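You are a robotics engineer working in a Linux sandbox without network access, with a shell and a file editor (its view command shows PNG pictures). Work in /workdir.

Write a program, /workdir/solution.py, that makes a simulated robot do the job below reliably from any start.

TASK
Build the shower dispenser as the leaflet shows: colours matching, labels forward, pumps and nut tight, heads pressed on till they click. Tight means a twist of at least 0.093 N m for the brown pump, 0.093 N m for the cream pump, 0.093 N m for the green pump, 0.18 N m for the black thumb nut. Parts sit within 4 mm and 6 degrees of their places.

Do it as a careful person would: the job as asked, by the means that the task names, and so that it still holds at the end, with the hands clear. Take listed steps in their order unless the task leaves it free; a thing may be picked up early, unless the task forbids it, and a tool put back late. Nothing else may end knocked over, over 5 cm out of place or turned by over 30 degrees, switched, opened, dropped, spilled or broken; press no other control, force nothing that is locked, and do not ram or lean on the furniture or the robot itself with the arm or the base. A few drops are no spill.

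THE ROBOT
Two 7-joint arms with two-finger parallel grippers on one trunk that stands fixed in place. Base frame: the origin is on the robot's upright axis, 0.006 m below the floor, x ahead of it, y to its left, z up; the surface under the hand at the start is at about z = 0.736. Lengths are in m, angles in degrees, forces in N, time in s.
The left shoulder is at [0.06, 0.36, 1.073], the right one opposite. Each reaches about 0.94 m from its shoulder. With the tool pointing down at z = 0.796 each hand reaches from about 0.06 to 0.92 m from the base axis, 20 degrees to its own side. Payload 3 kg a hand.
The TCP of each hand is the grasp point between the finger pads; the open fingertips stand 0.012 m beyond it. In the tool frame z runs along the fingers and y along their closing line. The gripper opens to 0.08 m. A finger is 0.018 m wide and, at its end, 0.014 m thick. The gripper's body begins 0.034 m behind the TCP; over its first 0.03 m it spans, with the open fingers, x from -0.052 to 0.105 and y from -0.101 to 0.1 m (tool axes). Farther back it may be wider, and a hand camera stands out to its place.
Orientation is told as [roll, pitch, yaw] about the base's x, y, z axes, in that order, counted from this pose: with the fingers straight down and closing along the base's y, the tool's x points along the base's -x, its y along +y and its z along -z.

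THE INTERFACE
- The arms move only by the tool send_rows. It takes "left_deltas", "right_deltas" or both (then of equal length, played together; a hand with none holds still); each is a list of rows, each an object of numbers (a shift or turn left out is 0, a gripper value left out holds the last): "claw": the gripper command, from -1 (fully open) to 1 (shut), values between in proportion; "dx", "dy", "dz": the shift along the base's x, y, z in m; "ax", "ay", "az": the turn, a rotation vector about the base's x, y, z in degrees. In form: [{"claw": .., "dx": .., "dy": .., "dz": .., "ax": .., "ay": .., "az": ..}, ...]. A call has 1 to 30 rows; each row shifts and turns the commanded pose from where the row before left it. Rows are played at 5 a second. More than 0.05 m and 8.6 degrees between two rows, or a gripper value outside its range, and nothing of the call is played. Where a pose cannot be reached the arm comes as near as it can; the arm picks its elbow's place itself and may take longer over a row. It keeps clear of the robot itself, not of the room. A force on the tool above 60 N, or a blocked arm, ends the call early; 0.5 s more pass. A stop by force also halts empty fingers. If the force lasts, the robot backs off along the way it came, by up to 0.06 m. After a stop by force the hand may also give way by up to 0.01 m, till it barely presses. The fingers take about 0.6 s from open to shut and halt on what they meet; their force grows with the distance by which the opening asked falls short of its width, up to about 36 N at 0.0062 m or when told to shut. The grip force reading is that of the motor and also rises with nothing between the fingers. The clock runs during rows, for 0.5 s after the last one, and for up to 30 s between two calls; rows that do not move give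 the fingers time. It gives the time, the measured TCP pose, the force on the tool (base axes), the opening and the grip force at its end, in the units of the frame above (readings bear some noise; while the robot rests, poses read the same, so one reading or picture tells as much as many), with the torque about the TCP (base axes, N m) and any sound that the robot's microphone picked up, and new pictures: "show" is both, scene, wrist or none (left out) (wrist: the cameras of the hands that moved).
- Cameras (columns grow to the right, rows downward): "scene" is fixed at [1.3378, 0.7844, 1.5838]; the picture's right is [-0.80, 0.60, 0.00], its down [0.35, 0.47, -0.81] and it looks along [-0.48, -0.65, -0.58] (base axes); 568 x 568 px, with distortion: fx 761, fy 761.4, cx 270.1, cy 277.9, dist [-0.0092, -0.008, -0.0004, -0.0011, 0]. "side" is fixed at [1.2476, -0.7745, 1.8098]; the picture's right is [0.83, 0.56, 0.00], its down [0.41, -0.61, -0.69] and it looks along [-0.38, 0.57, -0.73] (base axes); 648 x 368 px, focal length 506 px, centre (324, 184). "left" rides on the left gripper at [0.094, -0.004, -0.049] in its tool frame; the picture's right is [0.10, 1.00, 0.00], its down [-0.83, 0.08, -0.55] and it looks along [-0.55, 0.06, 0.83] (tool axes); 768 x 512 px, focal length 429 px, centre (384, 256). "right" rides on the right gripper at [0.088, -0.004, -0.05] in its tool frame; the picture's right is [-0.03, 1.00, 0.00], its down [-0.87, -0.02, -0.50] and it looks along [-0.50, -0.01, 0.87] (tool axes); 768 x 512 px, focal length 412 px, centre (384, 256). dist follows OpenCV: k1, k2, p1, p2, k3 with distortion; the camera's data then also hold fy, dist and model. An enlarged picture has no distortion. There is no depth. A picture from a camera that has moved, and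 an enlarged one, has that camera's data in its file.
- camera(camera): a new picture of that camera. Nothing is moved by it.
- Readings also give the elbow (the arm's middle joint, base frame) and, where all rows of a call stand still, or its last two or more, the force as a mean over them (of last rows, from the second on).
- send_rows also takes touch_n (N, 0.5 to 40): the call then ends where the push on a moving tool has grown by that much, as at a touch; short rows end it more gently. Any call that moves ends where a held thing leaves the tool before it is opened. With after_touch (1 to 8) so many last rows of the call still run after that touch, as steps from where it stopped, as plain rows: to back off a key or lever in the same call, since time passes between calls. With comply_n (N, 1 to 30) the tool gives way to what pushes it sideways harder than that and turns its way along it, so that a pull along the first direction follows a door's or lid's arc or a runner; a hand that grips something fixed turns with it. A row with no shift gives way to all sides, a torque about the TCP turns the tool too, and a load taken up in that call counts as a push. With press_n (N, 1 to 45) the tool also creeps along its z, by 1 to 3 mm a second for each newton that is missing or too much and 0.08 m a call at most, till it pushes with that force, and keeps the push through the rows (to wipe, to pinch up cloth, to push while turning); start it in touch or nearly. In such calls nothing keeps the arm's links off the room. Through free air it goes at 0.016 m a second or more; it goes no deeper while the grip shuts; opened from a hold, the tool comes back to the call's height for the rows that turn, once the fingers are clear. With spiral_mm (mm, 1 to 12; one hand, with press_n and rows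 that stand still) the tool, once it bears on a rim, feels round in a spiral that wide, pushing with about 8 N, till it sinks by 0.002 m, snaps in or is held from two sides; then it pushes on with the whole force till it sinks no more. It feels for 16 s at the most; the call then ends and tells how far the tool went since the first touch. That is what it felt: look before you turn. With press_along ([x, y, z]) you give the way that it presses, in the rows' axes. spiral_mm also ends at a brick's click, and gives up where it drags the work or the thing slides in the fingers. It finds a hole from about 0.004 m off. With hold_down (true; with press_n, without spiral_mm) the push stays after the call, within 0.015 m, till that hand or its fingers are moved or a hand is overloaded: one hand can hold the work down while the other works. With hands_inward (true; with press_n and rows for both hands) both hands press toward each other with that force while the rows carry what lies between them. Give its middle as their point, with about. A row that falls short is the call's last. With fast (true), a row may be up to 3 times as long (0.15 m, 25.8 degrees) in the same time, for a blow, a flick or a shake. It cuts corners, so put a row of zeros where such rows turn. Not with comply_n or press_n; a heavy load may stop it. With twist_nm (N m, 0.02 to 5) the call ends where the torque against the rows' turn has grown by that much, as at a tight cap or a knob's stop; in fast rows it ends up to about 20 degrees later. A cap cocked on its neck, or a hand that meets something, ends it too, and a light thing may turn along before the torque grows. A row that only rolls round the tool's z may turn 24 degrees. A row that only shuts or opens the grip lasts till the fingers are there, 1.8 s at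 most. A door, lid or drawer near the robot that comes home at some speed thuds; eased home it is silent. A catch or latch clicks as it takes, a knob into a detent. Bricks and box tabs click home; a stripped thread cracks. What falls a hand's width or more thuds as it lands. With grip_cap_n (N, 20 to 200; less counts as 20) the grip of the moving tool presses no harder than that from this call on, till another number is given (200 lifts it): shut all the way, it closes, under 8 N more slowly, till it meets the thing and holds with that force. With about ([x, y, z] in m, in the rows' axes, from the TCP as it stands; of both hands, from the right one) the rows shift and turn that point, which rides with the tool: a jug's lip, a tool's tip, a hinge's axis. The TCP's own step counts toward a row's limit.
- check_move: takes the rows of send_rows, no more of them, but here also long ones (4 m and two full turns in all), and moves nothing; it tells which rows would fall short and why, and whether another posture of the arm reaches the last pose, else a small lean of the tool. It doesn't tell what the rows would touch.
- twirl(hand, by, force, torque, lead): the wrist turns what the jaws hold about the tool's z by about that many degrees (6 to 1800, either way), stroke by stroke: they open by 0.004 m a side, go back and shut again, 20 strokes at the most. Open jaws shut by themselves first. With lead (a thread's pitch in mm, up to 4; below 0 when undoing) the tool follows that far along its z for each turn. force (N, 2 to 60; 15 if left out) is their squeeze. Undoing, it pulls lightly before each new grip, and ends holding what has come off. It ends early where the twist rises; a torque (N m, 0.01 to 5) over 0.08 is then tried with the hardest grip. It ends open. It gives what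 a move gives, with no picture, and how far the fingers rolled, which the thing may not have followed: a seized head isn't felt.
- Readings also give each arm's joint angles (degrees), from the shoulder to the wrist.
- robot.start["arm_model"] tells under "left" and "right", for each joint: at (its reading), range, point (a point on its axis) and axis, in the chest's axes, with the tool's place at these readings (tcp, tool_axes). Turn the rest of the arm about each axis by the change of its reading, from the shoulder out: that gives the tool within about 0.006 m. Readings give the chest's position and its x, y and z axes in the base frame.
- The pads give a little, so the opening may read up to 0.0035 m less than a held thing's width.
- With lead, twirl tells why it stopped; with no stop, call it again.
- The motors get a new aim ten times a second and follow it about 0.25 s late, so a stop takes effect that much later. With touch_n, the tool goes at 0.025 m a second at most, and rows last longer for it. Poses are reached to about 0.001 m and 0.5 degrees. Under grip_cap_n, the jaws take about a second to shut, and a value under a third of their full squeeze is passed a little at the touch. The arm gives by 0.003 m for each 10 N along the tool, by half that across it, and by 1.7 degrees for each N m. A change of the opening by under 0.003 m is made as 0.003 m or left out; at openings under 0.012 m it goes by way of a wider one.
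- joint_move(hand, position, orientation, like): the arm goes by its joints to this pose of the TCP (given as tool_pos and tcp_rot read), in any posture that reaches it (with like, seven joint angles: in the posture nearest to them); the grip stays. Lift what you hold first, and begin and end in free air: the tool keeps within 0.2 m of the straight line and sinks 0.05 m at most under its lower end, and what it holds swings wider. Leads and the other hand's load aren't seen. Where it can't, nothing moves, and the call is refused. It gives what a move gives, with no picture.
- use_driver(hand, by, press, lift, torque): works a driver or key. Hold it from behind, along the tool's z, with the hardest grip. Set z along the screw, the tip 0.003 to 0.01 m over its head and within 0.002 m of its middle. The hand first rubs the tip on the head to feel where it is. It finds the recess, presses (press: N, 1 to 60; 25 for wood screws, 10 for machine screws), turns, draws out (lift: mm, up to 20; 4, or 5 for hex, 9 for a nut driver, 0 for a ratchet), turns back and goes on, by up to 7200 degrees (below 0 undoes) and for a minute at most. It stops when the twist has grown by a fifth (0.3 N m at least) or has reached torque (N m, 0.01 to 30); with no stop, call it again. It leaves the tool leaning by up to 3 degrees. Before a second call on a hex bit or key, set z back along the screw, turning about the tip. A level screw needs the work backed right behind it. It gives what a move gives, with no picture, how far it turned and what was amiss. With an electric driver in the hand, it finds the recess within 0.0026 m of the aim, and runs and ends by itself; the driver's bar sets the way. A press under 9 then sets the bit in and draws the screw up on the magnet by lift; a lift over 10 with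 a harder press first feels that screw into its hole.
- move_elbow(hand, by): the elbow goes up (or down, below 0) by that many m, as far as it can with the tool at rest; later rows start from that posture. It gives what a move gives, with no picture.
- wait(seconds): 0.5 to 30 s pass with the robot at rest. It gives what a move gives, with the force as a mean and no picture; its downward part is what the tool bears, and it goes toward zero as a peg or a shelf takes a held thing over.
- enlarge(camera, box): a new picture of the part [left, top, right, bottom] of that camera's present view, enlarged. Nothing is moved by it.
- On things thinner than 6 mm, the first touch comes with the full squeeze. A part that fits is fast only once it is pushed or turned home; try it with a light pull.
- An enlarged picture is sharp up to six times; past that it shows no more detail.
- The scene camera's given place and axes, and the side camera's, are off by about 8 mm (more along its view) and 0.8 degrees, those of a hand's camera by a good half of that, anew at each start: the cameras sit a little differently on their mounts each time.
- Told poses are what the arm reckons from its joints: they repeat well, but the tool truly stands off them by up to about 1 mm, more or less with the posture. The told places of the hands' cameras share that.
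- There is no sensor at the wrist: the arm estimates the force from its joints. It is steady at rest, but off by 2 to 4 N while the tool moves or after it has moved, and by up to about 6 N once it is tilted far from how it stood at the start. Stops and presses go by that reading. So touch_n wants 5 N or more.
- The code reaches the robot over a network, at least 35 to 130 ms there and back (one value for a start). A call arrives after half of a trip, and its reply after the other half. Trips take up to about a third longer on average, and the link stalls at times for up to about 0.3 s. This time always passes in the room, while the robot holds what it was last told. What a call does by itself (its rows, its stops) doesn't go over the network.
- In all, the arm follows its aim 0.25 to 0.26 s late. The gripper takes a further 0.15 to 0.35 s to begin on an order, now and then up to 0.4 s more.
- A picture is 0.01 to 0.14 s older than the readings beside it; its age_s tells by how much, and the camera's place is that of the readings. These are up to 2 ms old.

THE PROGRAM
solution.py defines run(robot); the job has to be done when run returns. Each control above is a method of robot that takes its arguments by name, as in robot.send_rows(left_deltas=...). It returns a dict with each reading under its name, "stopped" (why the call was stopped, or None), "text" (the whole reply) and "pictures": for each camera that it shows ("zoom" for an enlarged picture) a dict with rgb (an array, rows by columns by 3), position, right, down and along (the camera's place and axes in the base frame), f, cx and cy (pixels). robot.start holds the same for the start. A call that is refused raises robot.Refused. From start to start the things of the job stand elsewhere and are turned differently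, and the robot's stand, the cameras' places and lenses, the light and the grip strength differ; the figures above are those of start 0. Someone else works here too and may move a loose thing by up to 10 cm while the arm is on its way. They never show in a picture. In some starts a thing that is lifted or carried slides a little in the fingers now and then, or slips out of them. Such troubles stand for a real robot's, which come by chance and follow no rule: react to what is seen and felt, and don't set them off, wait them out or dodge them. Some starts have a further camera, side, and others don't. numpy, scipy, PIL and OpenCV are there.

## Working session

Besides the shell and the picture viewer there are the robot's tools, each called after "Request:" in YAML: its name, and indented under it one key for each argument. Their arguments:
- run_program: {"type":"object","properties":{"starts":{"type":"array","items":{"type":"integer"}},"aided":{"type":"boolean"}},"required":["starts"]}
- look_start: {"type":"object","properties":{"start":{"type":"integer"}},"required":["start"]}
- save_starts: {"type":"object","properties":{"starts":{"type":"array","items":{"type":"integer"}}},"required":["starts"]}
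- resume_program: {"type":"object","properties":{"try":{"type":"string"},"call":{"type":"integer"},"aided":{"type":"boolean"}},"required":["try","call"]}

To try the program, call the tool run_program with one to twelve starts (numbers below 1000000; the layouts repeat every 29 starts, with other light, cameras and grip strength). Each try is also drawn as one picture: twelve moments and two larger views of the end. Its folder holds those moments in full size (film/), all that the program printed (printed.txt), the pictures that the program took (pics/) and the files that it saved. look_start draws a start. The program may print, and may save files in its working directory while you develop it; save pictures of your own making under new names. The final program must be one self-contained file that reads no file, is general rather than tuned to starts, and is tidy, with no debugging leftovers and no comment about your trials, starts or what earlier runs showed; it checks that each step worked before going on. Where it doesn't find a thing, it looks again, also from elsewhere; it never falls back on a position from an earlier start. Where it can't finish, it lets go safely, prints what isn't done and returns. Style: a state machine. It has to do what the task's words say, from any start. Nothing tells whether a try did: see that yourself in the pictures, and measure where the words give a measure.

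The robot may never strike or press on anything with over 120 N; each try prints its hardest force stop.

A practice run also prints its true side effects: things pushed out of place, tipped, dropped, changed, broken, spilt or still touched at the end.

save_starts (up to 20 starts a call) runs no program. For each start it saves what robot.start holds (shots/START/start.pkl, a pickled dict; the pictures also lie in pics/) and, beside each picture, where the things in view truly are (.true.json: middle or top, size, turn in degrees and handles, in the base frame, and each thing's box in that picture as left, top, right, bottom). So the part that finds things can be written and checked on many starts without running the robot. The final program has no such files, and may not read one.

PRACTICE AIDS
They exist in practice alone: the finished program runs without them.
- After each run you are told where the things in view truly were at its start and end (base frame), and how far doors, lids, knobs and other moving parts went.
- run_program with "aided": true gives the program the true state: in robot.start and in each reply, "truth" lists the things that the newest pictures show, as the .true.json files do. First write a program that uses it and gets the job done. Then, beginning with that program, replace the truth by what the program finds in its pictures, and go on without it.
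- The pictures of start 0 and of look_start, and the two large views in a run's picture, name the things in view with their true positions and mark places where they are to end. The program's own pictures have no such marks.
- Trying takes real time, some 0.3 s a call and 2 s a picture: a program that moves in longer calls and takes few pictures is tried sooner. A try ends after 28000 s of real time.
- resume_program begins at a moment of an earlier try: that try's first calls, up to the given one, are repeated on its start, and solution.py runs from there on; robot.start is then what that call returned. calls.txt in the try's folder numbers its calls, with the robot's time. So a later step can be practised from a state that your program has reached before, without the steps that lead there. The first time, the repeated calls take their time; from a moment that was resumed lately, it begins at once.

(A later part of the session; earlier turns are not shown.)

```bash
cd /workdir; cat src/c_vision.py; cat src/b_models.py
```

```text
from b_models import *
# ---------------------------------------------------------------- pictures

class Mount:
    """What is known of one camera: the correction of its told place, and how it shows the board and the table."""

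    def __init__(self):
        self.pose, self.board, self.wood = np.eye(4), np.log([110, 125, 110]), np.array([0.4, 0.24, -0.2])


class View:
    """A picture with its camera."""

    def __init__(self, picture, mount=None, tool=None, width=None):
        self.rgb, self.f = np.ascontiguousarray(picture["rgb"]), picture["f"]
        self.centre = np.array([picture["cx"], picture["cy"]]) - 0.5
        self.size = np.array(self.rgb.shape[1::-1])
        axes = np.array([picture["right"], picture["down"], picture["along"]]).T
        self.told = pose(Rotation.from_matrix(axes).as_matrix(), picture["position"])
        self.mount, self.slack, self.tool, self.width = mount or Mount(), np.zeros(6), tool, width
        self.blinds = [] if tool is None else [Body(gripper_shape(width), tool)]

    @cached_property
    def smooth(self):
        return cv2.GaussianBlur(self.rgb.astype(np.float32), (0, 0), 0.8)

    @property
    def pose(self):
        return nudged(self.told @ self.mount.pose, self.slack)

    @property
    def eye(self):
        return self.pose[:3, 3]

    def project(self, points):
        """Pixels and depths of points."""
        place = self.pose
        local = (points - place[:3, 3]) @ place[:3, :3]
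        return self.centre + self.f * local[..., :2] / np.maximum(local[..., 2:], 1e-3), local[..., 2]

    def within(self, pixels, border=4):
        return ((pixels > border) & (pixels < self.size - 1 - border)).all(-1)

    def sees(self, points, bodies=(), swell=1 * MM):
        seen, eye = self.within(self.project(points)[0]), self.eye
        for body, margin in [(b, 3 * MM) for b in self.blinds] + [(b, swell) for b in bodies]:
            seen[seen] = ~body.hides(points[seen], eye, margin)
        return seen

    def colours(self, points):
        return sample(self.smooth, self.project(points)[0])

    def balance(self, board, wood):
        """Takes the colours at these points of the board and of the table as the measure of all others."""
        if len(board) > 20:
            self.mount.board = np.median(np.log(self.colours(board) + 8), axis=0)
        self.board = self.mount.board
        if len(board) > 20 and len(wood) > 20:
            self.mount.wood = np.median(self.hues(wood), axis=1)
        self.wood = self.mount.wood

    def hues(self, points):
        """Light, redness and blueness at these points, as logarithms against the board's."""
        red, green, blue = np.moveaxis(np.log(self.colours(points) + 8) - self.board, -1, 0)
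        return (red + green + blue) / 3, red - green, blue - green

    def shows(self, colour, points):
        """How likely it is that this colour is what shows at each point."""
        (light, red, blue), (wood_light, wood_red, wood_blue) = self.hues(points), self.wood
        margins = {"green": (-0.08 - red - blue, 0.05 - red, 0.02 - blue),
                   "brown": (red - max(0.2, wood_red - 0.03), (wood_light - 0.15 - light) / 3),
                   "cream": ((light - 0.1) / 3, 0.55 * (wood_red - wood_blue) + 0.04 - red + blue, red + blue - 0.03),
                   "black": ((-0.12 - light) / 3, red + blue - 0.08, blue + 0.05),
                   "steel": (red + blue - 0.07, blue + 0.04, red - 0.02),
                   "blue": (blue - 0.08, 0.04 - red)}[colour]
        return special.expit(np.array(margins) / 0.02).prod(0)

    def fingertips(self):
        """The trace of the camera's own fingertips, which does not depend on where the arm stands."""
        rigid = copy.copy(self)
        rigid.slack, rigid.blinds = np.zeros(6), []
        return traces(Body(fingertip_shape(self.width), self.tool), [rigid])

    @cached_property
    def edge_distances(self):
        """For eight directions, the distance from each pixel to an edge that runs that way, in quarter pixels."""
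        roots = 2 * np.sqrt(cv2.GaussianBlur(self.smooth, (0, 0), 0.7) + 15)
        grey = unit(roots)
        slopes = [cv2.Sobel(roots, -1, *order, scale=0.25) for order in ((1, 0), (0, 1))]
        gx, gy = (2.4 * g - 1.4 * grey * (g * grey).sum(-1, keepdims=True) for g in slopes)
        double = ((gx + 1j * gy) ** 2).mean(-1)
        slope = 100 * np.sqrt(double)
        edges = cv2.Canny(slope.real.astype(np.int16), slope.imag.astype(np.int16), 35, 75, L2gradient=True) > 0
        way = np.angle(-double, deg=True) / 2
        maps = [cv2.distanceTransform(np.uint8(~edges | (np.abs(wrap(way - 22.5 * k, 180)) > 24)), cv2.DIST_L2, 3)
                for k in range(8)]
        return np.uint8(np.minimum(maps, 63) * 4)

    def edges(self, pixels, normals, reach):
        """Offsets along the normals to the likeliest edge within reach pixels, and how clear each is (0 to 1)."""
        steps = np.arange(-np.ceil(reach) - 2, np.ceil(reach) + 2.5)
        aside = np.array([-1.5, 0, 1.5])[:, None, None, None] * (normals[:, ::-1] * [1, -1])[:, None]
        strips = sample(self.smooth, pixels[:, None] + steps[:, None] * normals[:, None] + aside)
        middle = strips.mean(0)
        across = contrast(middle[:, 2:], middle[:, :-2])
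        sideways = contrast(strips[0], strips[2])[:, 2:-2] / 1.5
        before, here, after = across[:, :-2], across[:, 1:-1], across[:, 2:]
        strength = here / np.sqrt(middle[:, 2:-2].mean(-1) + 15)
        clear = ((here >= before) & (here > after) & (here > 1.7 * sideways)) * strength ** 2 / (strength ** 2 + 0.4)
        best = (clear * (1 + 0.1 * np.log1p(strength)) * np.exp(-(steps[2:-2] / reach) ** 2)).argmax(1)
        a, b, c, clear = (values[np.arange(len(best)), best] for values in (before, here, after, clear))
        return steps[best + 2] + np.clip(0.5 * (a - c) / np.minimum(a - 2 * b + c, -1e-6), -0.5, 0.5), clear


def sample(image, pixels):
    flat = np.clip(pixels, -9999, 9999).reshape(-1, 2).astype(np.float32)
    padded = np.vstack([flat, np.zeros((256 - len(flat) % 256, 2), np.float32)]).reshape(-1, 256, 2)
    values = cv2.remap(image, padded, None, cv2.INTER_LINEAR, borderMode=cv2.BORDER_REPLICATE)
    return values.reshape((-1,) + image.shape[2:])[:len(flat)].reshape(pixels.shape[:-1] + image.shape[2:])


def contrast(a, b):
    """How much two colours differ; a change of hue counts for more than a change of light."""
    change, grey = a - b, a + b + 1
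    light = np.einsum("...k,...k", change, grey) ** 2 / np.einsum("...k,...k", grey, grey)
    return np.sqrt(np.maximum(light + 6 * (np.einsum("...k,...k", change, change) - light), 0) / 3)


class Trace:
    """The edges of a body that a view should show."""

    def __init__(self, body, view, others=(), most=400):
        self.body, self.view = body, view
        shape, eye = body.shape, apply(inverse(body.pose), view.eye)
        index = np.flatnonzero(shape.outline(eye))
        index = index[view.within(view.project(apply(body.pose, shape.points[index]))[0])]
        stride = len(index) // most + 1
        index = index[::stride]
        index = index[~shape.hides(shape.points[index], eye)]
        self.index = index[view.sees(apply(body.pose, shape.points[index]), [b for b in others if b is not body])]
        sight = unit(eye - shape.points[self.index])
        self.lengths = shape.lengths[self.index] * norm(np.cross(shape.tangents[self.index], sight))

    def match(self, reach, growth=1.0):
        """Seeks each edge within reach metres of where it should be."""
        body, view = self.body, self.view
        self.points = apply(body.pose, body.shape.points[self.index] * growth)
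        self.pixels, depths = view.project(self.points)
        ahead = view.project(self.points + 1e-4 * body.shape.tangents[self.index] @ body.pose[:3, :3].T)[0]
        self.normals = unit(ahead - self.pixels)[:, ::-1] * [1, -1]
        self.reach = float(np.clip(reach * view.f / np.median(depths), 1.5, 40))
        self.offsets, self.clear = view.edges(self.pixels, self.normals, self.reach)
        spread = 0.35 * self.reach
        self.weights = self.lengths * self.clear / (1 + (self.offsets / spread) ** 2) / (spread + 0.5) ** 2
        slant = ((self.pixels - view.centre) * self.normals).sum(1) / view.f
        self.slopes = np.c_[self.normals, -slant] * (view.f / depths[:, None]) @ view.pose[:3, :3].T
        return self

    def rates(self, origin):
        """Pixels of offset for each unit of a shift, and of a turn about origin."""
        return np.c_[self.slopes, np.cross(self.points - origin, self.slopes)]

    @property
    def hits(self):
        return self.clear * np.exp(-(self.offsets / (0.75 * self.reach)) ** 2)


def traces(body, views, others=(), most=400):
    return [trace for trace in (Trace(body, view, others, most) for view in views) if len(trace.index) > 5]


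def agreement(body, views, others=(), reach=1.5 * MM):
    """The share of the body's edges that the views confirm."""
    matched = [trace.match(reach) for trace in traces(body, views, others)]
    return sum(t.hits @ t.lengths for t in matched) / (sum(t.lengths.sum() for t in matched) + 5)


def likeness(shape, poses, moves, views, others=(), blur=3 * MM):
    """A quick guess of agreement() for each of many poses near one place, after each of these moves."""
    centre = apply(poses, shape.middle).mean(0)
    falloff = np.arange(256, dtype=np.float32) / 4
    hits, total = np.zeros((len(poses), len(moves))), np.full(len(poses), 1e-6)
    for view in views:
        middle, depth = view.project(centre)
        if depth < 0.03 or not view.within(middle, -shape.radius * view.f / depth):
            continue
        eyes = apply(inverse(poses), view.eye)
        weights = shape.outline(eyes) * shape.lengths * np.sqrt(1.001 - (unit(eyes) @ shape.tangents.T) ** 2)
        sums, count = weights.sum(1), 64
        marks = (np.cumsum(sums) - sums)[:, None] + sums[:, None] * (np.arange(count) + 0.5) / count
        index = np.searchsorted(np.cumsum(weights), marks) % weights.shape[1]
        points = apply(poses, shape.points[index])
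        pixels = view.project(points)[0]
        ahead = view.project(apply(poses, (shape.points + 1e-4 * shape.tangents)[index]))[0]
        way = np.round(heading(ahead - pixels) / 22.5).astype(np.int32) % 8
        seen = view.sees(points.reshape(-1, 3), others).reshape(index.shape).astype(np.float32)
        spots = pixels.round().astype(np.int32) @ np.int32([1, view.size[0]]) + way * np.int32(view.size.prod())
        steps = (view.project(centre + moves)[0] - middle).round().astype(np.int32) @ np.int32([1, view.size[0]])
        near = np.exp(-(falloff * np.float32(depth / (blur * view.f))) ** 2)
        for some in np.array_split(range(len(poses)), hits.size // 5000 + 1):
            found = near[view.edge_distances.take(spots[some, :, None] + steps, mode="clip")]
            hits[some] += (seen[some, None] @ found)[:, 0]
        total += seen.sum(1)
    return hits / (0.7 * total + 0.3 * total.max() + 5)[:, None]


def likeliest(shape, poses, moves, *sight):
    scores = likeness(shape, poses, moves, *sight) - norm(moves)
    which, move = np.unravel_index(scores.argmax(), scores.shape)
    return shift(moves[move]) @ poses[which]


# How far a body may be off its supposed pose, along and about three axes.
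FREE = (0.01, 0.01, 0.01, 0.3, 0.3, 0.3)
LEVEL = (0.01, 0.01, 1e-6, 1e-6, 1e-6, 0.3)
NUDGED = (0.003, 0.003, 1e-6, 1e-6, 1e-6, 0.05)
SHIFTED = (0.003, 0.003, 0.0003, 1e-6, 1e-6, 1e-6)
PINCHED = np.array([0.002, 0.001, 0.002, 0.02, 0.005, 0.05])


def fit(body, views, reaches, others=(), freedom=FREE, axes=np.eye(3), stretch=False, riders=()):
    """Moves a body, with the riders on it, till its edges lie on those of the views.

    reaches: how far edges are sought (mm), round by round. With stretch the body may also seem larger or
    smaller than its shape; gives that factor.
    """
    first, growth = body.pose, 1.0
    both = np.kron(np.eye(2), axes)
    prior = np.eye(7) * (400 if stretch else 1e14)
    prior[:6, :6] = both @ np.diag(np.array(freedom) ** -2.0) @ both.T
    for reach in reaches:
        shown = [trace for member in (body, *riders) for trace in traces(member, views, others)]
        for _ in range(2):
            normal, pull, origin = prior.copy(), prior[:, :6] @ difference(body.pose, first), body.pose[:3, 3]
            for trace in shown:
                trace.match(reach * MM, growth)
                rates = np.c_[trace.rates(origin), (trace.slopes * (trace.points - origin)).sum(1)]
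                normal += rates.T @ (rates * trace.weights[:, None])
                pull += rates.T @ (trace.weights * trace.offsets)
            step = np.linalg.solve(normal, pull)
            growth += step[6]
            body.move(step, riders)
    return growth


# ---------------------------------------------------------------- the fixture

TABLE_HEIGHT = 0.736
SLACK = np.array([0.5 * MM] * 3 + [0.001] * 3)


def find_board(views):
    """A rough pose of the work board: the large oblong that is greener and darker than the wood round it."""
    cell = 0.008
    xs, ys = np.arange(0.1, 1.3, cell), np.arange(-1.0, 1.0, cell)
    floor = np.stack(np.meshgrid(xs, ys, [TABLE_HEIGHT], indexing="ij"), -1)[:, :, 0]
    votes, counts = np.zeros((2,) + floor.shape[:2], np.float32)
    for view in views:
        pixels = view.project(floor)[0]
        seen = view.within(pixels)
        colour = np.log(sample(cv2.blur(view.smooth, (5, 5)), pixels) + 4)
        green, light = colour[..., 1] - colour[..., 0], colour[..., 0]
        if seen.sum() > 500:
            wood = seen & (light >= np.percentile(light[seen], 60))
            green, light = green - np.median(green[wood]), light - np.median(light[wood])
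            votes += seen * np.where((green > 0.07) & (light < -0.25) & (light > -1.4), 1, -1)
            counts += seen
    votes /= np.maximum(counts, 1)
    patch = np.stack(np.meshgrid(*[np.arange(-55, 56) * cell] * 2, [0], indexing="ij"), -1)[:, :, 0]
    half = np.array([np.ptp(BOARD_X), np.ptp(BOARD_Y)]) * MM / 2
    best = (-np.inf, None)
    for yaw in range(0, 180, 2):
        outside = (np.abs(patch @ turn(Z, yaw)[:3, :2]) - half).max(-1)
        mask = (outside < 0) * 1.0 - ((outside > 0.01) & (outside < 0.06))
        score = cv2.filter2D(votes, -1, (mask / np.abs(mask).sum()).astype(np.float32), borderType=cv2.BORDER_CONSTANT)
        if score.max() > best[0]:
            best = (score.max(), shift(floor.reshape(-1, 3)[score.argmax()]) @ turn(Z, yaw))
    return best[1] if best[0] > 0.25 else None


def calibrate(fixture, views, tips, reaches, others=()):
    """Fits the places of the cameras and, given fingertips to go by, the fixture's pose and size. Gives its growth."""
    mounts = list({id(view.mount): view.mount for view in views}.values())
    growth = 1.0
    for reach in reaches:
        shown = traces(fixture, views, others, 900)
        slack = SLACK if reach < 4 else SLACK / 100
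        spreads = np.concatenate([[0.02, 0.02, 0.02, 1e-7, 1e-7, 0.1, 0.05] if tips else [1e-7] * 7]
                                 + [[0.004] * 3 + [0.01] * 3] * len(mounts) + [slack] * len(shown))
        for _ in range(2):
            normal = np.diag(spreads ** -2.0)
            pull = -normal @ np.concatenate([np.zeros(7)] + [difference(np.eye(4), m.pose) for m in mounts]
                                            + [trace.view.slack for trace in shown])
            for k, trace in enumerate(shown):
                trace.match(reach * MM, growth)
                camera, origin = trace.view.pose, fixture.pose[:3, 3]
                own = -trace.rates(camera[:3, 3])
                rates = np.c_[trace.rates(origin), (trace.slopes * (trace.points - origin)).sum(1),
                              own @ np.kron(np.eye(2), camera[:3, :3]), own]
                at = np.r_[0:7, 7 + 6 * mounts.index(trace.view.mount) + np.arange(6),
                           7 + 6 * (len(mounts) + k) + np.arange(6)]
                normal[np.ix_(at, at)] += rates.T @ (rates * trace.weights[:, None])
                pull[at] += rates.T @ (trace.weights * trace.offsets)
            for trace in tips:
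                camera = trace.match(MM).view.pose
                rates = -trace.rates(camera[:3, 3]) @ np.kron(np.eye(2), camera[:3, :3])
                at = 7 + 6 * mounts.index(trace.view.mount) + np.arange(6)
                normal[np.ix_(at, at)] += rates.T @ (rates * trace.weights[:, None])
                pull[at] += rates.T @ (trace.weights * trace.offsets)
            step = np.linalg.solve(normal, pull)
            fixture.pose, growth = nudged(fixture.pose, step), growth * (1 + step[6])
            steps = step[7:].reshape(-1, 6)
            for mount, move in zip(mounts, steps):
                mount.pose = mount.pose @ nudged(np.eye(4), move)
            for trace, move in zip(shown, steps[len(mounts):]):
                trace.view.slack = trace.view.slack + move
    return growth


def seat_camera(tips):
    """Shifts a hand's camera till it sees its own fingertips where they are."""
    body, mount = tips[0].body, tips[0].view.mount
    mount.pose = np.eye(4)
    depths, moves = box([0], [0], np.arange(-18, 19) * MM), box(*[np.arange(-14, 14, 0.5) * MM] * 2, [0])
    score = -(norm(depths[:, None] + moves) / 0.04) ** 2 * len(tips)
    for trace in tips:
        axes = trace.view.pose[:3, :3].T
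        score += likeness(body.shape, shift(depths @ axes) @ trace.body.pose, moves @ axes, [trace.view], blur=0.6 * MM)
    depth, move = np.unravel_index(score.argmax(), score.shape)
    mount.pose = shift(-depths[depth] - moves[move])


def find_fixture(rough, views):
    """The fixture and the kit's scale, or None. This calibrates the cameras of the views."""
    tips = [trace for view in views for trace in view.fingertips()]
    for least, scale in itertools.product((0.68, 0.55), (1.0, 1.06, 0.95)):
        for view in views:
            view.slack = np.zeros(6)
        for mount in {trace.view.mount for trace in tips}:
            seat_camera([trace for trace in tips if trace.view.mount is mount])
        board = Body(board_shape(scale), rough @ shift([0, -np.mean(BOARD_Y) * MM, 0]))
        for reaches in ((35, 25, 18), (15, 12, 8, 5)):
            scale *= calibrate(board, views, tips, reaches)
            board.shape = board_shape(scale)
        shape = fixture_shape(scale)
        ways = [Body(shape, about(board.middle, turn(Z, yaw)) @ board.pose) for yaw in (0, 180)]
        fixture = max(ways, key=lambda body: agreement(body, views, reach=5 * MM))
        for reaches in ((8, 6, 4), (3, 2, 1.2)):
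            scale *= calibrate(fixture, views, tips, reaches)
            fixture.shape = fixture_shape(scale)
        if agreement(fixture, views) > least:
            return fixture, scale
    return None


# ---------------------------------------------------------------- the things round the board

def edge_support(starts, ends, views):
    """How well the views show a straight edge between each of these pairs of points."""
    points = np.linspace(*np.broadcast_arrays(starts, ends), 24)
    hits = total = 0
    for view in views:
        pixels = view.project(points)[0]
        seen = view.within(pixels)
        way = np.round(heading(pixels[-1] - pixels[0]) / 22.5).astype(int) % 8
        column, row = np.moveaxis(np.clip(pixels.round(), 0, view.size - 1).astype(int), -1, 0)
        hits = hits + (seen * np.exp(-(view.edge_distances[way, row, column] / 8) ** 2)).sum(0)
        total = total + seen.sum(0)
    return hits / (total + 20)


def find_leaflet(table, views):
    """The leaflet on its stand behind the board, or None. table is the fixture's frame, lowered to the table's top."""
    feet = table @ shift(box([0], np.arange(0.125, 0.3, 0.002), [0]))[:, None] @ turn(Z, np.arange(-15, 15, 0.5))
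    support = edge_support(apply(feet, -0.17 * X), apply(feet, 0.17 * X), views)
    foot = feet[np.unravel_index(support.argmax(), support.shape)]
    middles, _, scales = box(np.arange(-0.2, 0.2, 0.002), [0], np.arange(0.85, 1.3, 0.006)).T
    places = foot @ shift(np.outer(middles, X) - np.outer(scales, (LEAFLET_SIDE[0][0] + 1) * MM * Y))
    face = [(side * LEAFLET_HALF, *LEAFLET_SIDE[k]) for side, k in ((-1, 0), (-1, 1), (1, 1), (1, 0))]
    corners = apply(places, np.multiply.outer(scales * MM, face))
    support = np.cbrt((edge_support(corners[:, :-1], corners[:, 1:], views) + 0.03).prod(1))
    best = (support * scales).argmax()
    leaflet = Body(leaflet_shape(scales[best]), places[best])
    leaflet.shape = leaflet_shape(scales[best] * fit(leaflet, views, (4, 3), freedom=LEVEL, stretch=True))
    return leaflet if support[best] > 0.25 else None


def find_basket(table, views):
    """The basket, by its rim round the blue cloth in it."""
    cells = box(np.arange(-0.9, 0.9, 0.01), np.arange(-0.4, 0.4, 0.01), [0.04])
    blue = np.zeros(len(cells))
    for view in (view for view in views if view.tool is not None):
        blue += view.sees(apply(table, cells)) * (view.shows("blue", apply(table, cells)) - 0.5)
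    if (blue > 0).sum() < 30:
        return None
    cloth = np.median(cells[blue > 0], axis=0) * [1, 1, 0]
    offsets, heights, best = np.arange(0.08, 0.2, 0.0015), np.arange(0.072, 0.105, 0.002), (0, None)
    for yaw in np.arange(-10, 11):
        place = table @ shift(cloth) @ turn(Z, yaw)
        sides, middles = place @ turn(Z, [0, 90, 180, 270]), box(offsets, [0], heights)
        support = edge_support(apply(sides, middles - 0.08 * Y), apply(sides, middles + 0.08 * Y), views)
        likely = np.abs(offsets - np.array([0.12, 0.155, 0.12, 0.155])[:, None]) < 0.04
        support = (support.reshape(4, len(offsets), -1) + 0.3 * offsets[:, None]) * likely[..., None]
        score = support.max(1).sum(0)
        if score.max() > best[0]:
            east, north, west, south = offsets[support[..., score.argmax()].argmax(1)] + 2 * MM
            shape = basket_shape((east + west) / 2 / MM, (north + south) / 2 / MM, heights[score.argmax()] / MM + 1)
            best = (score.max(), Body(shape, place @ shift([(east - west) / 2, (north - south) / 2, 0])))
    return best[1]
from a_geometry import *
# ---------------------------------------------------------------- the kit

# Proportions of the kit in millimetres. Its true size, like every place, is measured anew at each start.
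# The fixture (board, holder and rack) has its origin on the board under the holder's middle,
# x along the row of pockets towards the rack, and y to the back.
BOARD_X, BOARD_Y, BOARD_DEPTH = (-347.5, 347.5), (-170.8, 110.5), 8.8
POCKETS = np.array([(x, -11.4, 7.0) for x in (-62, 0, 62)])
POCKET_RIM, TAG_Y = 41.8, -39.5
POST = np.array([0, 35.6, 104.2])
STUD_TOP = 119.7
RACK_HOLES = np.array([(238.6 + x, 49.6, 69.1) for x in (-60, 0, 60)])
BOTTLE_HALF, SHOULDER, MOUTH = 22.5, 80.1, 91.7
LABEL_ROWS = (51.3, 57.4, 62.0)  # the name, and the blank rows under and over it
COLLAR_RADIUS, COLLAR, BOSS_TOP, STEM_TOP, TUBE_END = 14.86, 16.9, 25.1, 42.9, -65.8
HEAD_RADIUS, HEAD = 12.05, 18.6
NUT_RADIUS, NUT = 11.6, 15.0
PLATE_HALF, PLATE_BACK, PLATE, LIP_Y, LIP = 89.3, 60.0, 2.0, -22.2, 15.3
SEAT_HEIGHTS = {"bottle": 0.0, "pump": 80.8, "head": 113.9}
LEAFLET_HALF, LEAFLET_SIDE = 195.5, ((-87, 2), (47, 250), (50, 248.5), (92, 0), (-84, 0))
PUMP_PERCH = 7.0  # how far above its seat a pump rests before it is screwed home


def rod(a, b, radius):
    a, b = np.array(a, float), np.array(b, float)
    return apply(frame(b - a, X, a), lathe([(radius, 0), (radius, norm(b - a))], sides=12))


def board_shape(scale):
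    return Shape([box(BOARD_X, BOARD_Y, (-BOARD_DEPTH, 0))], scale=scale, spacing=8)


def bench_pieces():
    """The solids and marks of the board with its rack."""
    rack_x, rack_y, rack_z = RACK_HOLES[1]
    across = (rack_y - 21.5, rack_y + 21.5)
    solids = [box(BOARD_X, BOARD_Y, (-BOARD_DEPTH, 0)),
              box((rack_x - 88, rack_x + 88), across, (rack_z - 7, rack_z)),
              box((rack_x - 88, rack_x - 81), across, (0, rack_z - 7)),
              box((rack_x + 81, rack_x + 88), across, (0, rack_z - 7))]
    return solids, [(ring(7.55, z, x, y, 16), Z) for x, y, z in RACK_HOLES]


def holder_pieces():
    row = POCKETS[1, 1]
    solids = [np.vstack([oblong(103, 51.2, z, 10.6) for z in (0, 6)]),
              box((-91.9, 91.9), (row - 26.6, row + 26.6), (6, POCKET_RIM)),
              lathe([(6.45, 6), (6.45, POST[2])], *POST[:2], sides=24),
              lathe([(2.6, POST[2]), (2.6, STUD_TOP - 0.8), (1.8, STUD_TOP)], *POST[:2], sides=12)]
    return solids, [(oblong(23.45, 23.45, POCKET_RIM, 0, x, y), Z) for x, y, _ in POCKETS]


def fixture_shape(scale):
    return Shape(*(a + b for a, b in zip(bench_pieces(), holder_pieces())), scale, spacing=4)


def stud_shape(scale):
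    return Shape(holder_pieces()[0][-1:], [(ring(1.8, STUD_TOP, *POST[:2], 12), Z)], scale, spacing=0.7)


def bottle_shape(scale):
    profile = [(2.3, 0), (0.7, 0.7), (0, 2.3), (0, SHOULDER - 3.6), (1.05, SHOULDER - 1.05), (3.6, SHOULDER)]
    body = np.vstack([oblong(BOTTLE_HALF - inset, BOTTLE_HALF - inset, z, 6.8 - inset) for inset, z in profile])
    return Shape([body, lathe([(10.8, SHOULDER), (10.8, MOUTH)])], [(ring(8.27, MOUTH), Z)], scale, grain=3)


def pump_shape(scale):
    return Shape([lathe([(COLLAR_RADIUS, 0), (COLLAR_RADIUS, COLLAR - 1.2), (COLLAR_RADIUS - 1.2, COLLAR)]),
                  lathe([(6.55, COLLAR), (6.55, BOSS_TOP - 0.6), (5.95, BOSS_TOP)], sides=20),
                  lathe([(3.15, BOSS_TOP), (3.15, STEM_TOP - 0.5), (2.65, STEM_TOP)], sides=12),
                  lathe([(5.65, 0), (5.65, -14.7), (2.2, -24.2)], sides=20),
                  lathe([(1.9, -24.2), (1.9, TUBE_END)], sides=12)], [(ring(11.6, 0), -Z)], scale)


def head_shape(scale):
    cap = lathe([(HEAD_RADIUS - inset, HEAD - drop) for inset, drop in
                 [(0, HEAD), (0, 2.65), (0.35, 1.3), (1.3, 0.35), (2.65, 0)]])
    nozzle = [rod((0, -11, 14), (0, -33.1, 13.85), 3.15), rod((0, -32.3, 14.15), (0, -36.6, 10.2), 3.15)]
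    return Shape([cap] + nozzle, [(ring(3.3, 0, sides=12), -Z)], scale)


def nut_shape(scale):
    bore = [(ring(2.8, NUT, sides=12), Z), (ring(2.8, 0, sides=12), -Z)]
    return Shape([lathe([(NUT_RADIUS, 4.3), (NUT_RADIUS, NUT)]), lathe([(7.5, 0), (7.5, 4.3)])], bore, scale)


def plate_shape(scale):
    length = (-PLATE_HALF, PLATE_HALF)
    marks = []
    for z, normal in ((PLATE, Z), (0, -Z)):
        marks += [(ring(8.55, z, x, sides=20), normal) for x in POCKETS[:, 0]]
        marks.append((ring(3.63, z, 0, POST[1] - POCKETS[1, 1], 12), normal))
    return Shape([box(length, (LIP_Y + 1, PLATE_BACK), (0, PLATE)), box(length, (LIP_Y - 1, LIP_Y + 1), (0, LIP))],
                 marks, scale, spacing=3, grain=3)


def leaflet_shape(scale):
    corners = [(side * LEAFLET_HALF, y, z) for side in (-1, 1) for y, z in LEAFLET_SIDE]
    return Shape([corners], scale=scale, spacing=8, grain=5)


def basket_shape(half_x, half_y, height):
    return Shape([np.vstack([oblong(half_x, half_y, z, 15) for z in (0, height)])], spacing=8, grain=5)


PART_SHAPES = {"plate": plate_shape, "bottle": bottle_shape, "pump": pump_shape, "nut": nut_shape,
               "head": head_shape}


def gripper_shape(width):
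    """The fingers, for what they hide in their own camera's pictures."""
    solids = []
    for side in (-1, 1):
        pad = box((-9, 9), (0, 14.5), (-6, 12))
        link = np.vstack([box((-9, 9), (7, 14.5), [-6]), box((-10.5, 10.5), (10, 24.5), (-23, -34))])
        solids += [(corners + [0, width / MM / 2, 0]) * [1, side, 1] for corners in (pad, link)]
    return Shape(solids)


def fingertip_shape(width):
    """The lines on the fingertips by which a hand's camera is calibrated."""
    lines = [((9.65, -4), (9.65, 7)), ((14.6, -4), (14.6, 7)), ((3, 9.9), (13, 9.9))]
    return Shape([], [([(8.75, side * (width / MM / 2 + y), z) for y, z in ends], X)
                      for ends in lines for side in (-1, 1)], spacing=1)
```

```bash
cd /workdir; cat src/g_job.py
```

```text
from f_plan import *
# ---------------------------------------------------------------- looking

# Where a camera stands over the board and the point that it looks at: outward along it, and towards the robot.
BOARD_SIGHTS = [((x, y), (0.9 * x, 0)) for x, y in ((0.36, 0.17), (0.12, 0.17), (0.12, -0.15), (0.36, -0.15))]


class Eyes:
    """Takes the hands' cameras to where they see what is wanted."""

    def __init__(self, scene, hands):
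        self.scene, self.hands = scene, hands

    def survey(self, board, sights=BOARD_SIGHTS):
        """Views from high above the board. Each hand takes these sights on its own side."""
        views, offsets = [], box((0, 0.07, 0.14), (0, 0.06, 0.12), [0])
        board = board if board[1, 0] > 0 else board @ turn(Z, 180)
        for hand, mirror in zip(self.hands, ([1, 1, 1], [-1, 1, 1])):
            for eye, target in sights:
                eyes, target = (offsets + [*eye, 0.42]) * mirror, np.r_[target, 0] * mirror
                tools, costs = hand.aims(apply(board, eyes), apply(board, target))
                costs = costs + 8 * norm(offsets)[:, None] + 0.5 * np.abs(tools[..., :3, 0] @ board[:3, 0])
                choice = hand.choose(tools.reshape(-1, 4, 4), costs.ravel())
                if choice:
                    hand.travel(*choice[1:])
                    views.append(hand.picture())
            hand.park()
        return views

    def look_round(self, board):
        """Views of what stands beyond the board's ends and behind its back."""
        back = np.sign(board[1, 0])
        behind, beyond = ((0.12, -0.08 * back), (0.08, 0.38 * back)), ((0.5, 0.18), (0.55, 0.05 * back - 0.03))
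        return self.survey(board, [behind, beyond])

    def look_at(self, points, subject=None, count=2, nearest=0.22, facing=None):
        """Views of the points from directions well apart; if normals are given, of a face with one of them."""
        target, others, views = points.mean(0), self.scene.bodies([subject]), []
        bearing, slant, _ = box(ALL_ROUND[::3] + 30 * self.scene.random.random(), (8, 22, 36, 50, 62), [0]).T
        directions = (turn(Z, bearing) @ turn(Y, slant))[:, :3, 2]
        hidden = [np.any([body.hides(points, target + 0.3 * way, MM) for body in others], axis=0).mean()
                  for way in directions]
        costs, distances = 5 * np.array(hidden) + ((slant - 30) / 45) ** 2, nearest + np.array([0, 0.08, 0.18])
        if facing is not None:
            costs[angle(directions[:, None], facing).min(1) > 60] = np.inf
        for _ in range(count):
            choices = []
            for hand in self.hands:
                tools, leans = hand.aims((target + np.multiply.outer(distances, directions)).reshape(-1, 3), target)
                total = 0.5 * leans + np.add.outer(4 * distances, costs).reshape(-1, 1) + 0.4 * hand.parked
                choice = hand.choose(tools.reshape(-1, 4, 4), total.ravel())
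                choices += [(*choice, hand)] if choice else []
            if choices:
                _, posture, tool, hand = min(choices, key=lambda choice: choice[0])
                hand.travel(posture, tool)
                views.append(hand.picture())
                costs += 3 * np.exp(-(angle(directions, views[-1].eye - target) / 40) ** 2)
        return views

    def look_past(self, hand, target, view, count):
        """Views of a point from different sides, past what the hand holds. view is the one from where it is now."""
        scene, home, views = self.scene, hand.aim, []
        rolls, offsets = np.arange(-120, 121, 30), box(*[np.arange(-2, 3) * 0.05] * 2, (0, 0.03, 0.07))
        tools = (shift(offsets)[:, None] @ about(target, turn(Z, rolls)) @ home).reshape(-1, 4, 4)
        costs = np.add.outer(norm(offsets) / 0.06, np.abs(rolls) / 120).ravel()
        keep = np.all([view.sees(apply(home @ inverse(tools), target - drop * Z), [hand.load], 3 * MM)
                       for drop in (0, 0.01)], axis=0)
        keep = np.flatnonzero(keep)[np.argsort(costs[keep])[:150]]
        postures, able = hand.chain.solve(tools[keep], hand.posture, 25)
        able &= (hand.chain.strain(postures) < 1.2) & (hand.room(postures, scene.obstacles([hand.load])) > 8 * MM)
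        tools, costs = tools[keep], np.where(able | (costs[keep] == 0), costs[keep], np.inf)
        eyes = apply(tools @ inverse(home), view.eye)
        others = scene.bodies([hand.load])
        costs[[any(body.hides(target[None], eye)[0] for body in others) for eye in eyes]] = np.inf
        while len(views) < count and np.isfinite(costs).any():
            k = costs.argmin()
            if costs[k] > 0:
                hand.travel(postures[k], tools[k])
            views.append(hand.picture() if costs[k] > 0 else view)
            costs += 3 * np.cos(np.radians(heading(eyes - target) - heading(eyes[k] - target))) ** 2
            costs[k] = np.inf
        return views

    def gauge(self, hand):
        """Finds how a part sits in the fingers, where it may slide and pivot. Gives the view that showed it."""
        def fitted(start):
            part.pose = start
            fit(part, [view], (3, 2, 1), others, PINCHED, axes)
            doubt = 0.1 * np.tanh(apart(part.pose, before, 6 * MM, 7))
            return agreement(part, [view], others, 0.7 * MM) - doubt, part.pose

        part, view, axes = hand.load, hand.picture(), hand.pose[:3, :3]
        others, before = self.scene.bodies([part]), hand.pose @ hand.hold
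        poses = hand.pose @ turn(Y, np.arange(-30, 31, 3)) @ hand.hold
        slips = box(np.arange(-8, 9), [0], np.arange(-4, 9)) * 1.5 * MM @ axes.T
        scores = likeness(part.shape, poses, slips, [view], others, 1.5 * MM)
        slid = (shift(slips[scores.argmax(1)]) @ poses)[np.argsort(-scores.max(1))[:5]]
        sunk = shift(box([0], [0], (-3, -5, -7, -9)) * MM)[:, None] @ poses[9:-9]
        found = [fitted(start) for start in (*poses[5:-5], *slid, *sunk.reshape(-1, 4, 4))]
        if max(score for score, _ in found) < 0.3:
            slips = box(np.linspace(-0.5, 0.5, 11), [0], (0, 0.1, 0.2)) * part.shape.radius @ axes.T
            found += [fitted(shift(slip) @ start) for slip in slips for start in poses[7:-7:3]]
        score, part.pose = max(found, key=lambda item: item[0])
        if score > 0.2:
            fit(part, [view], (1, 0.7), others, PINCHED + [0, 0, 0, 0, 0.015, 0], axes)
            hand.sighted(view.eye)
        part.pose = hand.pose @ hand.hold
        return view


# ---------------------------------------------------------------- the job

MOST_SURVEYS, MOST_TRIES, MOST_TROUBLES = 3, 14, 80
# A part has gone into its place once it is less than so many millimetres above its goal.
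ENTERED = {"bottle": 18.0, "pump": 2.0, "plate": 3.5, "nut": 10.0, "head": 5.5}
# The pitch (mm) of each thread, the twist (N m) it is given, well over what counts as tight, and where it is gripped.
THREADS = {"pump": (3.0, 0.17, 19.0), "nut": (1.0, 0.3, 14.5)}
HOVER = np.array([0.05 * Z])
# Offsets (tool x, y) at which a part is tried when it does not go in at once.
PECKS = np.vstack([0 * X] + [ring(radius, 0, sides=sides)[np.argsort(np.arange(sides) % (sides // 2), kind="stable")]
                             for radius, sides in ((1.3, 6), (2.5, 12))]) * MM


class Job:
    """The state machine. Each state is a method that does one thing, checks it and gives the next state."""

    def __init__(self, robot):
        self.robot, self.scene = robot, Scene()
        self.hands = [Hand(robot, name, self.scene) for name in HANDS]
        self.hands[0].other, self.hands[1].other = self.hands[::-1]
        self.eyes = Eyes(self.scene, self.hands)
        self.part = self.move = self.fresh = None
        self.to_shift, self.setbacks = [], []
        self.surveys = self.troubles = 0

    def run(self, state):
        """Goes from state to state. Whatever goes wrong in one, the hands are made safe first."""
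        while state:
            try:
                state = state()
            except Exception as trouble:
                print(f"Trouble: {trouble}")
                self.troubles += 1
                state = self.recover if state != self.finish else self.report

    @property
    def due(self):
        """The parts of the leaflet's first step that is not complete."""
        pending = [part for part in self.scene.parts.values() if not part.done]
        return [part for part in pending if STEPS.index(part.kind) == min(STEPS.index(p.kind) for p in pending)]

    # -- finding out what to do

    def survey(self):
        """Finds the board, the holder, what stands round them and the parts."""
        scene, pictures = self.scene, dict(self.robot.start["pictures"])
        self.surveys += 1
        for hand in self.hands:
            hand.slide(shift(Z * max(1.15 - hand.pose[2, 3], 0)) @ hand.pose, 0.04, claw=-0.25)
        for hand in self.hands:
            hand.park()
        for name in pictures if self.surveys > 1 else ():
            pictures[name] = self.robot.camera(camera=name)["pictures"][name]
        board = find_board([View(picture) for picture in pictures.values()])
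        askew = turn(Z, 8 * (self.surveys - 1))
        views = [] if board is None else self.eyes.survey(board @ askew)
        found = views and find_fixture(board, views)
        if not found:
            raise Trouble("the holder and its board were not found")
        views += self.eyes.look_round(found[0].pose @ askew)
        scene.furnish(*found)
        views = [scene.balance(view) for view in views]
        scene.leaflet = find_leaflet(scene.table, views) or scene.leaflet
        scene.basket = find_basket(scene.table, views) or scene.basket
        if not (scene.leaflet and scene.basket) and self.surveys < MOST_SURVEYS:
            scene.fixture = None
            raise Trouble("the leaflet or the basket was not found")
        for part in scene.parts.values():
            scene.find(part, views)
        scene.read_order(views)
        for part in scene.loose():
            if part.kind == "bottle":
                scene.read_label(part, views)
        self.to_shift = [part for part in scene.loose() if boxed_in(scene, self.hands, part)]
        return self.choose

    def choose(self):
        """Picks the part to deal with next: one that is missing, one that must be shifted, or one that is due."""
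        def rank(part):
            return Planner(self.scene, self.hands, part).pick_cost + part.tries // 3 * 4 - 4 * (part is self.part)

        if self.scene.fixture is None:
            return self.survey if self.surveys < MOST_SURVEYS else self.finish
        due = [part for part in self.due if part.tries < MOST_TRIES]
        if not due or self.troubles > MOST_TROUBLES:
            return self.finish
        missing = [part for part in self.scene.parts.values() if part.pose is None and (part in due or not part.sought)]
        self.to_shift = [part for part in self.to_shift if part in self.scene.loose() and part.tries < MOST_TRIES // 2]
        if missing or self.to_shift or len(due) == 1:
            self.part = (missing + self.to_shift + due)[0]
        else:
            self.part = min(due, key=rank)
        self.part.tries += 1
        if missing:
            return self.search
        return self.plan if self.part is self.fresh else self.inspect

    def search(self):
        """Looks for a missing part, first where it was last and then at whatever has not been seen yet."""
        scene, part, views = self.scene, self.part, []
        cells = apply(scene.table, box(np.arange(-0.48, 0.5, 0.02), np.arange(-0.3, 0.26, 0.02), [0.022]))
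        if part.hope is None:
            near = scene.fixture.middle if part.last_seen is None else part.last_seen
            part.hope = 0.05 + np.exp(-(norm((cells - near)[:, :2]) / 0.12) ** 2)
            part.hope *= scene.clearance(cells[:, None]) > 4 * MM
        hope, neighbours = part.hope, norm(cells[:, None] - cells) < 0.07
        for _ in range(8):
            patch = neighbours[(neighbours @ hope).argmax()]
            patch = cells[patch & (hope > 0.3 * hope[patch].max())]
            views = views[-2:] + self.eyes.look_at(patch, nearest=0.3)
            part.sought = not (views and scene.find(part, views))
            if not part.sought:
                return self.inspect
            for view in views[-2:]:
                hope[view.sees(cells, scene.bodies()) & (norm(cells - view.eye) < 0.45)] *= 0.2
            hope[norm(cells - patch.mean(0)) < 0.07] *= 0.3
        part.tries += 3
        raise Trouble(f"the {part.name} was not found")

    def inspect(self):
        """Looks at the part from close by, and at whatever lies round it."""
        scene, part = self.scene, self.part
        points, before = apply(part.pose, part.shape.skin[::len(part.shape.skin) // 40]), part.centre
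        views = self.eyes.look_at(points[scene.clearance(points[:, None], [part]) > -MM], part)
        if not views:
            raise Trouble(f"the {part.name} cannot be looked at")
        scene.review(views, part)
        if not scene.find(part, views) or norm(part.centre - before) > 0.05:
            return self.choose
        for _ in range(3 if part.kind == "bottle" else 0):
            doubtful = scene.read_label(part, views)
            if len(doubtful):
                labels = apply(part.pose, ring(BOTTLE_HALF, LABEL_ROWS[0], sides=4) * scene.unit)
                views += self.eyes.look_at(labels, part, 1, facing=doubtful)
        self.fresh, part.hope = part, None
        return self.judge

    def judge(self):
        """Decides from what was seen whether the part is home, needs fastening or has to be taken up."""
        part = self.part
        beside, above, turned = self.scene.misfit(part)
        if part in self.due and part.faced and beside < 4.5 and turned < 20:
            home = above < 3 and turned < 5
            if home and (part.fastened or part.kind in ("bottle", "plate")):
                part.done = True
            elif part.kind in THREADS and above < 12.5 and turned < 10 and part.tries < MOST_TRIES:
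                part.tries += 1
                return self.screw
        if part in self.to_shift and part.handled and not boxed_in(self.scene, self.hands, part):
            self.to_shift.remove(part)
        return self.choose if part.handled else self.plan

    def plan(self):
        """Works out how to bring the part nearer to its seat."""
        part, self.fresh = self.part, None
        planner = Planner(self.scene, self.hands, part)
        part.pose = planner.place
        other = None if planner.picks else hindrance(self.scene, self.hands, part)
        if other and other.tries < MOST_TRIES // 2:
            self.to_shift.insert(0, other)
            return self.choose
        barred = [purpose for purpose in self.setbacks if planner.holder and self.setbacks.count(purpose) > 1]
        self.move = planner.best(barred if part in self.due and part.faced else barred + ["seat"])
        if not planner.holder:
            return self.approach if self.move else self.contrive
        if not self.move:
            raise Trouble(f"there is no clear way to set the {part.name} down")
        return self.carry

    def contrive(self):
        """Works out how to get at a part that no plain move reaches."""
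        coaxer = Coaxer(self.scene, self.hands, self.part)
        self.move = coaxer.to_room()
        if not self.move or self.part.tries > MOST_TRIES // 3:
            found = easing(self.scene, self.hands, self.part)
            if found:
                self.scene.eased.append(found[0])
                self.move = found[1]
                return self.ease
        self.move = self.move or coaxer.graze() or coaxer.nudge()
        if not self.move:
            self.part.tries += 2
            self.scene.mishaps.clear()
            self.to_shift = [part for part in self.to_shift if part is not self.part]
            raise Trouble(f"there is no clear way to move the {self.part.name}")
        return self.approach

    def ease(self):
        """Slides the leaflet or the board a little with the fingertips, and sees where everything is then."""
        scene, move, hand, body = self.scene, self.move, self.move.hand, self.scene.eased[-1]
        hand.jaws(move.opening)
        hand.travel(move.pick_posture, shift(move.way_in[-1]) @ move.entry)
        if hand.enter(move.entry):
            hand.slide(shift(move.way_out[-1]) @ move.entry, 0.004, touch_n=25)
            short = norm(move.way_out[-1] - difference(move.entry, hand.pose)[:3])
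            body.move(max(1 - short / EASING, 0) * difference(body.pose, move.goal), scene.riders(body))
        hand.withdraw(np.vstack([0 * Z, move.way_in]) - 8 * MM * unit(move.way_out[-1]))
        views = self.eyes.survey(scene.fixture.pose @ shift(np.mean(BOARD_Y) * scene.unit * Y))
        views += self.eyes.look_round(scene.fixture.pose)
        scene.track(views)
        scene.leaflet = find_leaflet(scene.table, views) or scene.leaflet
        for part in scene.loose():
            scene.find(part, views)
        return self.choose

    # -- taking a part

    def approach(self):
        """Brings the open fingers near the part and makes sure that it is still there."""
        scene, part, move, hand = self.scene, self.part, self.move, self.move.hand
        if hand.width > move.opening + 3 * MM:
            hand.jaws(move.opening)
        hand.travel(move.pick_posture, shift(move.way_in[-1]) @ part.pose @ move.entry)
        hand.jaws(move.opening)
        view, others = hand.picture(), scene.bodies([part])
        if view.sees(apply(part.pose, part.shape.rough_skin), others).mean() > (0.15 if part.kind == "plate" else 0.4):
            fit(part, [view], (4, 2.5, 1.5, 1), others, NUDGED)
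            gone = scene.credit(part, [view]) < 0.55 * part.clarity and agreement(part, [view], others) < 0.55
            if gone and not scene.dread(hand.pose) > 0.5:
                scene.mishaps.append(hand.pose)
                raise Trouble(f"the {part.name} is not where it was")
        return self.grasp if move.grip else self.shove

    def shove(self):
        """Slides a part that cannot be lifted along the board, between the fingers or ahead of them."""
        part, move, hand = self.part, self.move, self.move.hand
        tool, part.handled = part.pose @ move.entry, True
        self.scene.mishaps.append(tool)
        if not hand.enter(tool):
            raise Trouble(f"the hand met something on its way to the {part.name}")
        if move.purpose == "shove":
            hand.jaws(0)
        raised, end = shift(move.way_out) @ tool
        if hand.slide(raised, touch_n=15):
            hand.slide(end, 0.005, touch_n=8)
        part.pose = shift(difference(end, hand.aim)[:3]) @ move.goal
        if move.purpose == "shove":
            hand.jaws(0.018)
        hand.withdraw(np.vstack([0 * Z, move.way_in]) - 3 * MM * unit(move.way_out[-1]))
        return self.inspect

    def grasp(self):
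        """Closes the fingers on the part and lifts it clear."""
        part, move, hand = self.part, self.move, self.move.hand
        tool, hover, part.handled, part.fastened = part.pose @ move.entry, hand.aim, True, False
        if hand.enter(tool):
            hand.jaws(0)
            may_swivel = part.kind == "head" and move.grip.costs >= 2
            if max(move.grip.widths - (15 if may_swivel else 6) * MM, EMPTY) < hand.width < move.grip.widths + 3 * MM:
                short = (inverse(hand.pose) @ tool)[:3, 3] * [1, 0, 1]
                hand.take(part, move.grip, shift(short) @ inverse(move.grip.poses))
                self.setbacks = []
                if hand.withdraw(move.way_out):
                    return self.gauge
                hand.slide(tool, touch_n=15)
            hand.let_go(move.opening)
        hand.haven = hover
        self.scene.mishaps.append(tool)
        raise Trouble(f"the fingers did not get the {part.name}")

    def gauge(self):
        """Sees how the part sits in the fingers, and plans anew if that is not as meant."""
        hand = self.move.hand
        self.eyes.gauge(hand)
        as_meant = apart(inverse(hand.hold), self.move.grip.poses, 4 * MM, 8) < 1
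        return self.carry if as_meant and not self.setbacks else self.plan

    # -- setting it down

    def carry(self):
        """Takes the part to just above where it is to go."""
        move, hand = self.move, self.move.hand
        hand.travel(move.place_posture, shift(move.way_down[-1]) @ move.goal @ inverse(hand.hold))
        return self.aim

    def aim(self):
        """Looks once more at the part in the fingers, and at the thing that it is to go into or onto."""
        scene, part, move, hand = self.scene, self.part, self.move, self.move.hand
        view, posture = self.eyes.gauge(hand), hand.posture
        if apart(inverse(hand.hold), move.grip.poses, 6 * MM, 12) > 1:
            raise Trouble(f"the {part.name} has slid in the fingers")
        if move.purpose != "seat":
            on_board = inverse(scene.fixture.pose) @ move.goal
            scene.track([view])
            move.goal = scene.fixture.pose @ on_board
            return self.insert if move.purpose == "rack" else self.set_down
        seat, views = scene.seat(part), [view]
        if part.kind != "bottle":
            views = self.eyes.look_past(hand, scene.opening(part), view, 1 if part.kind == "pump" else 2)
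        for other in views:
            other.blinds.append(Body(part.shape, other.tool @ hand.hold))
        move.goal = scene.sight_seat(part, views) @ inverse(seat) @ move.goal
        if any(other is not view for other in views):
            hand.travel(posture, shift(move.way_down[-1]) @ move.goal @ inverse(hand.hold))
            self.eyes.gauge(hand)
        return self.insert

    def set_down(self):
        """Lowers the part onto a free spot."""
        move, hand = self.move, self.move.hand
        tool = move.goal @ inverse(hand.hold)
        hand.slide(shift(move.way_down[-1]) @ tool)
        hand.slide(shift(-MM * Z) @ tool, 0.004, touch_n=6)
        if hand.pose[2, 3] > tool[2, 3] + 7 * MM and self.setbacks.count("spot") < 2:
            self.scene.mishaps.append(tool)
            raise Trouble(f"the {self.part.name} met something on its way down")
        return self.release

    def insert(self):
        """Lowers the part into its seat or the rack; where it does not go in, feels round for the opening."""
        scene, part, move, hand = self.scene, self.part, self.move, self.move.hand
        tool = move.goal @ inverse(hand.hold)
        height = move.way_down[-1, 2]
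        for offset in apply(turn(Z, heading(np.cross(tool[:3, 1], Z))), PECKS if self.setbacks else PECKS[:7]):
            hand.slide(shift(offset + height * Z) @ tool)
            hand.slide(shift(offset - 4 * MM * Z) @ tool, 0.003, touch_n=6)
            if hand.pose[2, 3] - tool[2, 3] < ENTERED[part.kind] * scene.unit:
                return self.press if part.kind == "head" else self.release
            hand.slide(shift(3 * MM * Z) @ hand.aim)
            height = hand.aim[2, 3] - tool[2, 3]
        scene.mishaps.append(tool)
        raise Trouble(f"the {part.name} does not go into its place")

    def press(self):
        """Pushes the head that the fingers hold onto its stem."""
        self.part.fastened = self.move.hand.press_down()
        return self.release

    def release(self):
        """Opens the fingers, wide where there is room so that nothing clings to a pad, and draws them back."""
        part, move, hand = self.part, self.move, self.move.hand
        openings = move.grip.widths + np.array([8, 14, 20, 26]) * MM
        room = way_room(np.array([hand.pose] * len(openings)), openings, move.way_back, self.scene.obstacles([part]))
        hand.let_go(openings.max(where=room > 3 * MM, initial=openings[0]))
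        if not hand.withdraw(move.way_back):
            raise Trouble(f"the hand was held back on its way from the {part.name}")
        if move.purpose != "seat" or part.fastened:
            return self.inspect
        return {"pump": self.screw, "nut": self.screw, "head": self.push}.get(part.kind, self.inspect)

    # -- fastening it

    def hover(self, point, opening):
        """Brings a hand upright over a point of the part. Gives the hand, and its pose for where the point is seen."""
        scene, part, choices = self.scene, self.part, []
        tools = shift(point) @ turn(Z, ALL_ROUND) @ pose(TOOL_DOWN)
        for hand in self.hands:
            postures, costs = hand.reach_along(tools, [HOVER], scene.obstacles([part]))
            costs += np.abs(postures[:, 6] - (hand.chain.low + hand.chain.high)[6] / 2) + 0.4 * hand.parked
            choices.append((costs.min(), hand, postures[costs.argmin()], tools[costs.argmin()]))
        cost, hand, posture, tool = min(choices, key=lambda choice: choice[0])
        if cost == np.inf:
            raise Trouble(f"no hand reaches the {part.name} from above")
        hand.travel(posture, shift(HOVER[0]) @ tool)
        hand.jaws(opening)
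        before = part.centre
        fit(part, [hand.picture()], (4, 2.5, 1.5, 1), scene.bodies([part]), SHIFTED)
        return hand, shift(part.centre - before) @ tool

    def push(self):
        """Pushes a head that has not clicked yet with the shut fingertips."""
        hand, tool = self.hover(self.part.pose[:3, 3] + (HEAD * self.scene.unit + 0.016) * Z, 0)
        hand.clicked = False
        self.part.fastened = hand.enter(tool) and hand.press_down()
        hand.withdraw(HOVER)
        return self.inspect

    def screw(self):
        """Runs a pump or the nut down its thread from above. It is tight once it has borne the twist twice running."""
        scene, part = self.scene, self.part
        lead, torque, height = THREADS[part.kind]
        opening, above = np.ptp(part.shape.solids[0][:, 0]) + 0.012, max(scene.misfit(part)[1], 0) * scene.unit
        hand, tool = self.hover(part.pose[:3, 3] + height * scene.unit * Z, opening)
        if not hand.enter(tool):
            raise Trouble(f"the fingers met something on their way to the {part.name}")
        left, part.fastened = 360 * (above + 2 * MM) / (lead * MM) + 180, False
        while left > 30 and not part.fastened:
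            left -= max(hand.twirl(min(left, 1800), lead), 90)
            if "twist" in hand.stopped:
                hand.slide(pose(tool[:3, :3], hand.aim[:3, 3]))
                part.fastened = all(hand.wring(torque, opening) for _ in range(2))
            elif hand.stopped:
                break
        part.pose = shift(part.pose[:3, 3] - np.clip(tool[2, 3] - hand.pose[2, 3], 0, above) * Z)
        hand.jaws(opening)
        hand.withdraw(HOVER)
        return self.inspect

    # -- when things go wrong, and the end

    def recover(self):
        """Takes the hands back to free air after a step has failed."""
        self.fresh = None
        for hand in self.hands:
            haven, hand.haven = hand.haven, None
            if haven is not None and apart(hand.pose, haven, 3 * MM, 3) > 1:
                hand.slide(haven, touch_n=20)
        if any(hand.load for hand in self.hands):
            self.setbacks.append(self.move and self.move.purpose)
            return self.gauge if self.move and len(self.setbacks) < 7 else self.put_down
        return self.choose

    def put_down(self):
        """Lowers what the hand holds till it rests, and lets go."""
        hand = next(hand for hand in self.hands if hand.load)
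        hand.haven = hand.aim
        try:
            hand.slide(shift(-Z * self.scene.lift(hand.load)) @ hand.aim, 0.004, touch_n=6)
        finally:
            hand.let_go(hand.width + 0.01)
        return self.recover

    def finish(self):
        """Takes both hands clear of the work."""
        for hand in self.hands:
            hand.park()
        return self.report

    def report(self):
        """Tells what is left undone."""
        pending = [part.name for part in self.scene.parts.values() if not part.done]
        if not self.scene.parts:
            print("Nothing is done: the holder was not found.")
        elif pending:
            print("Not done:", ", ".join(pending))
        else:
            print("The dispenser is built.")


def run(robot):
    job = Job(robot)
    job.run(job.survey)
```

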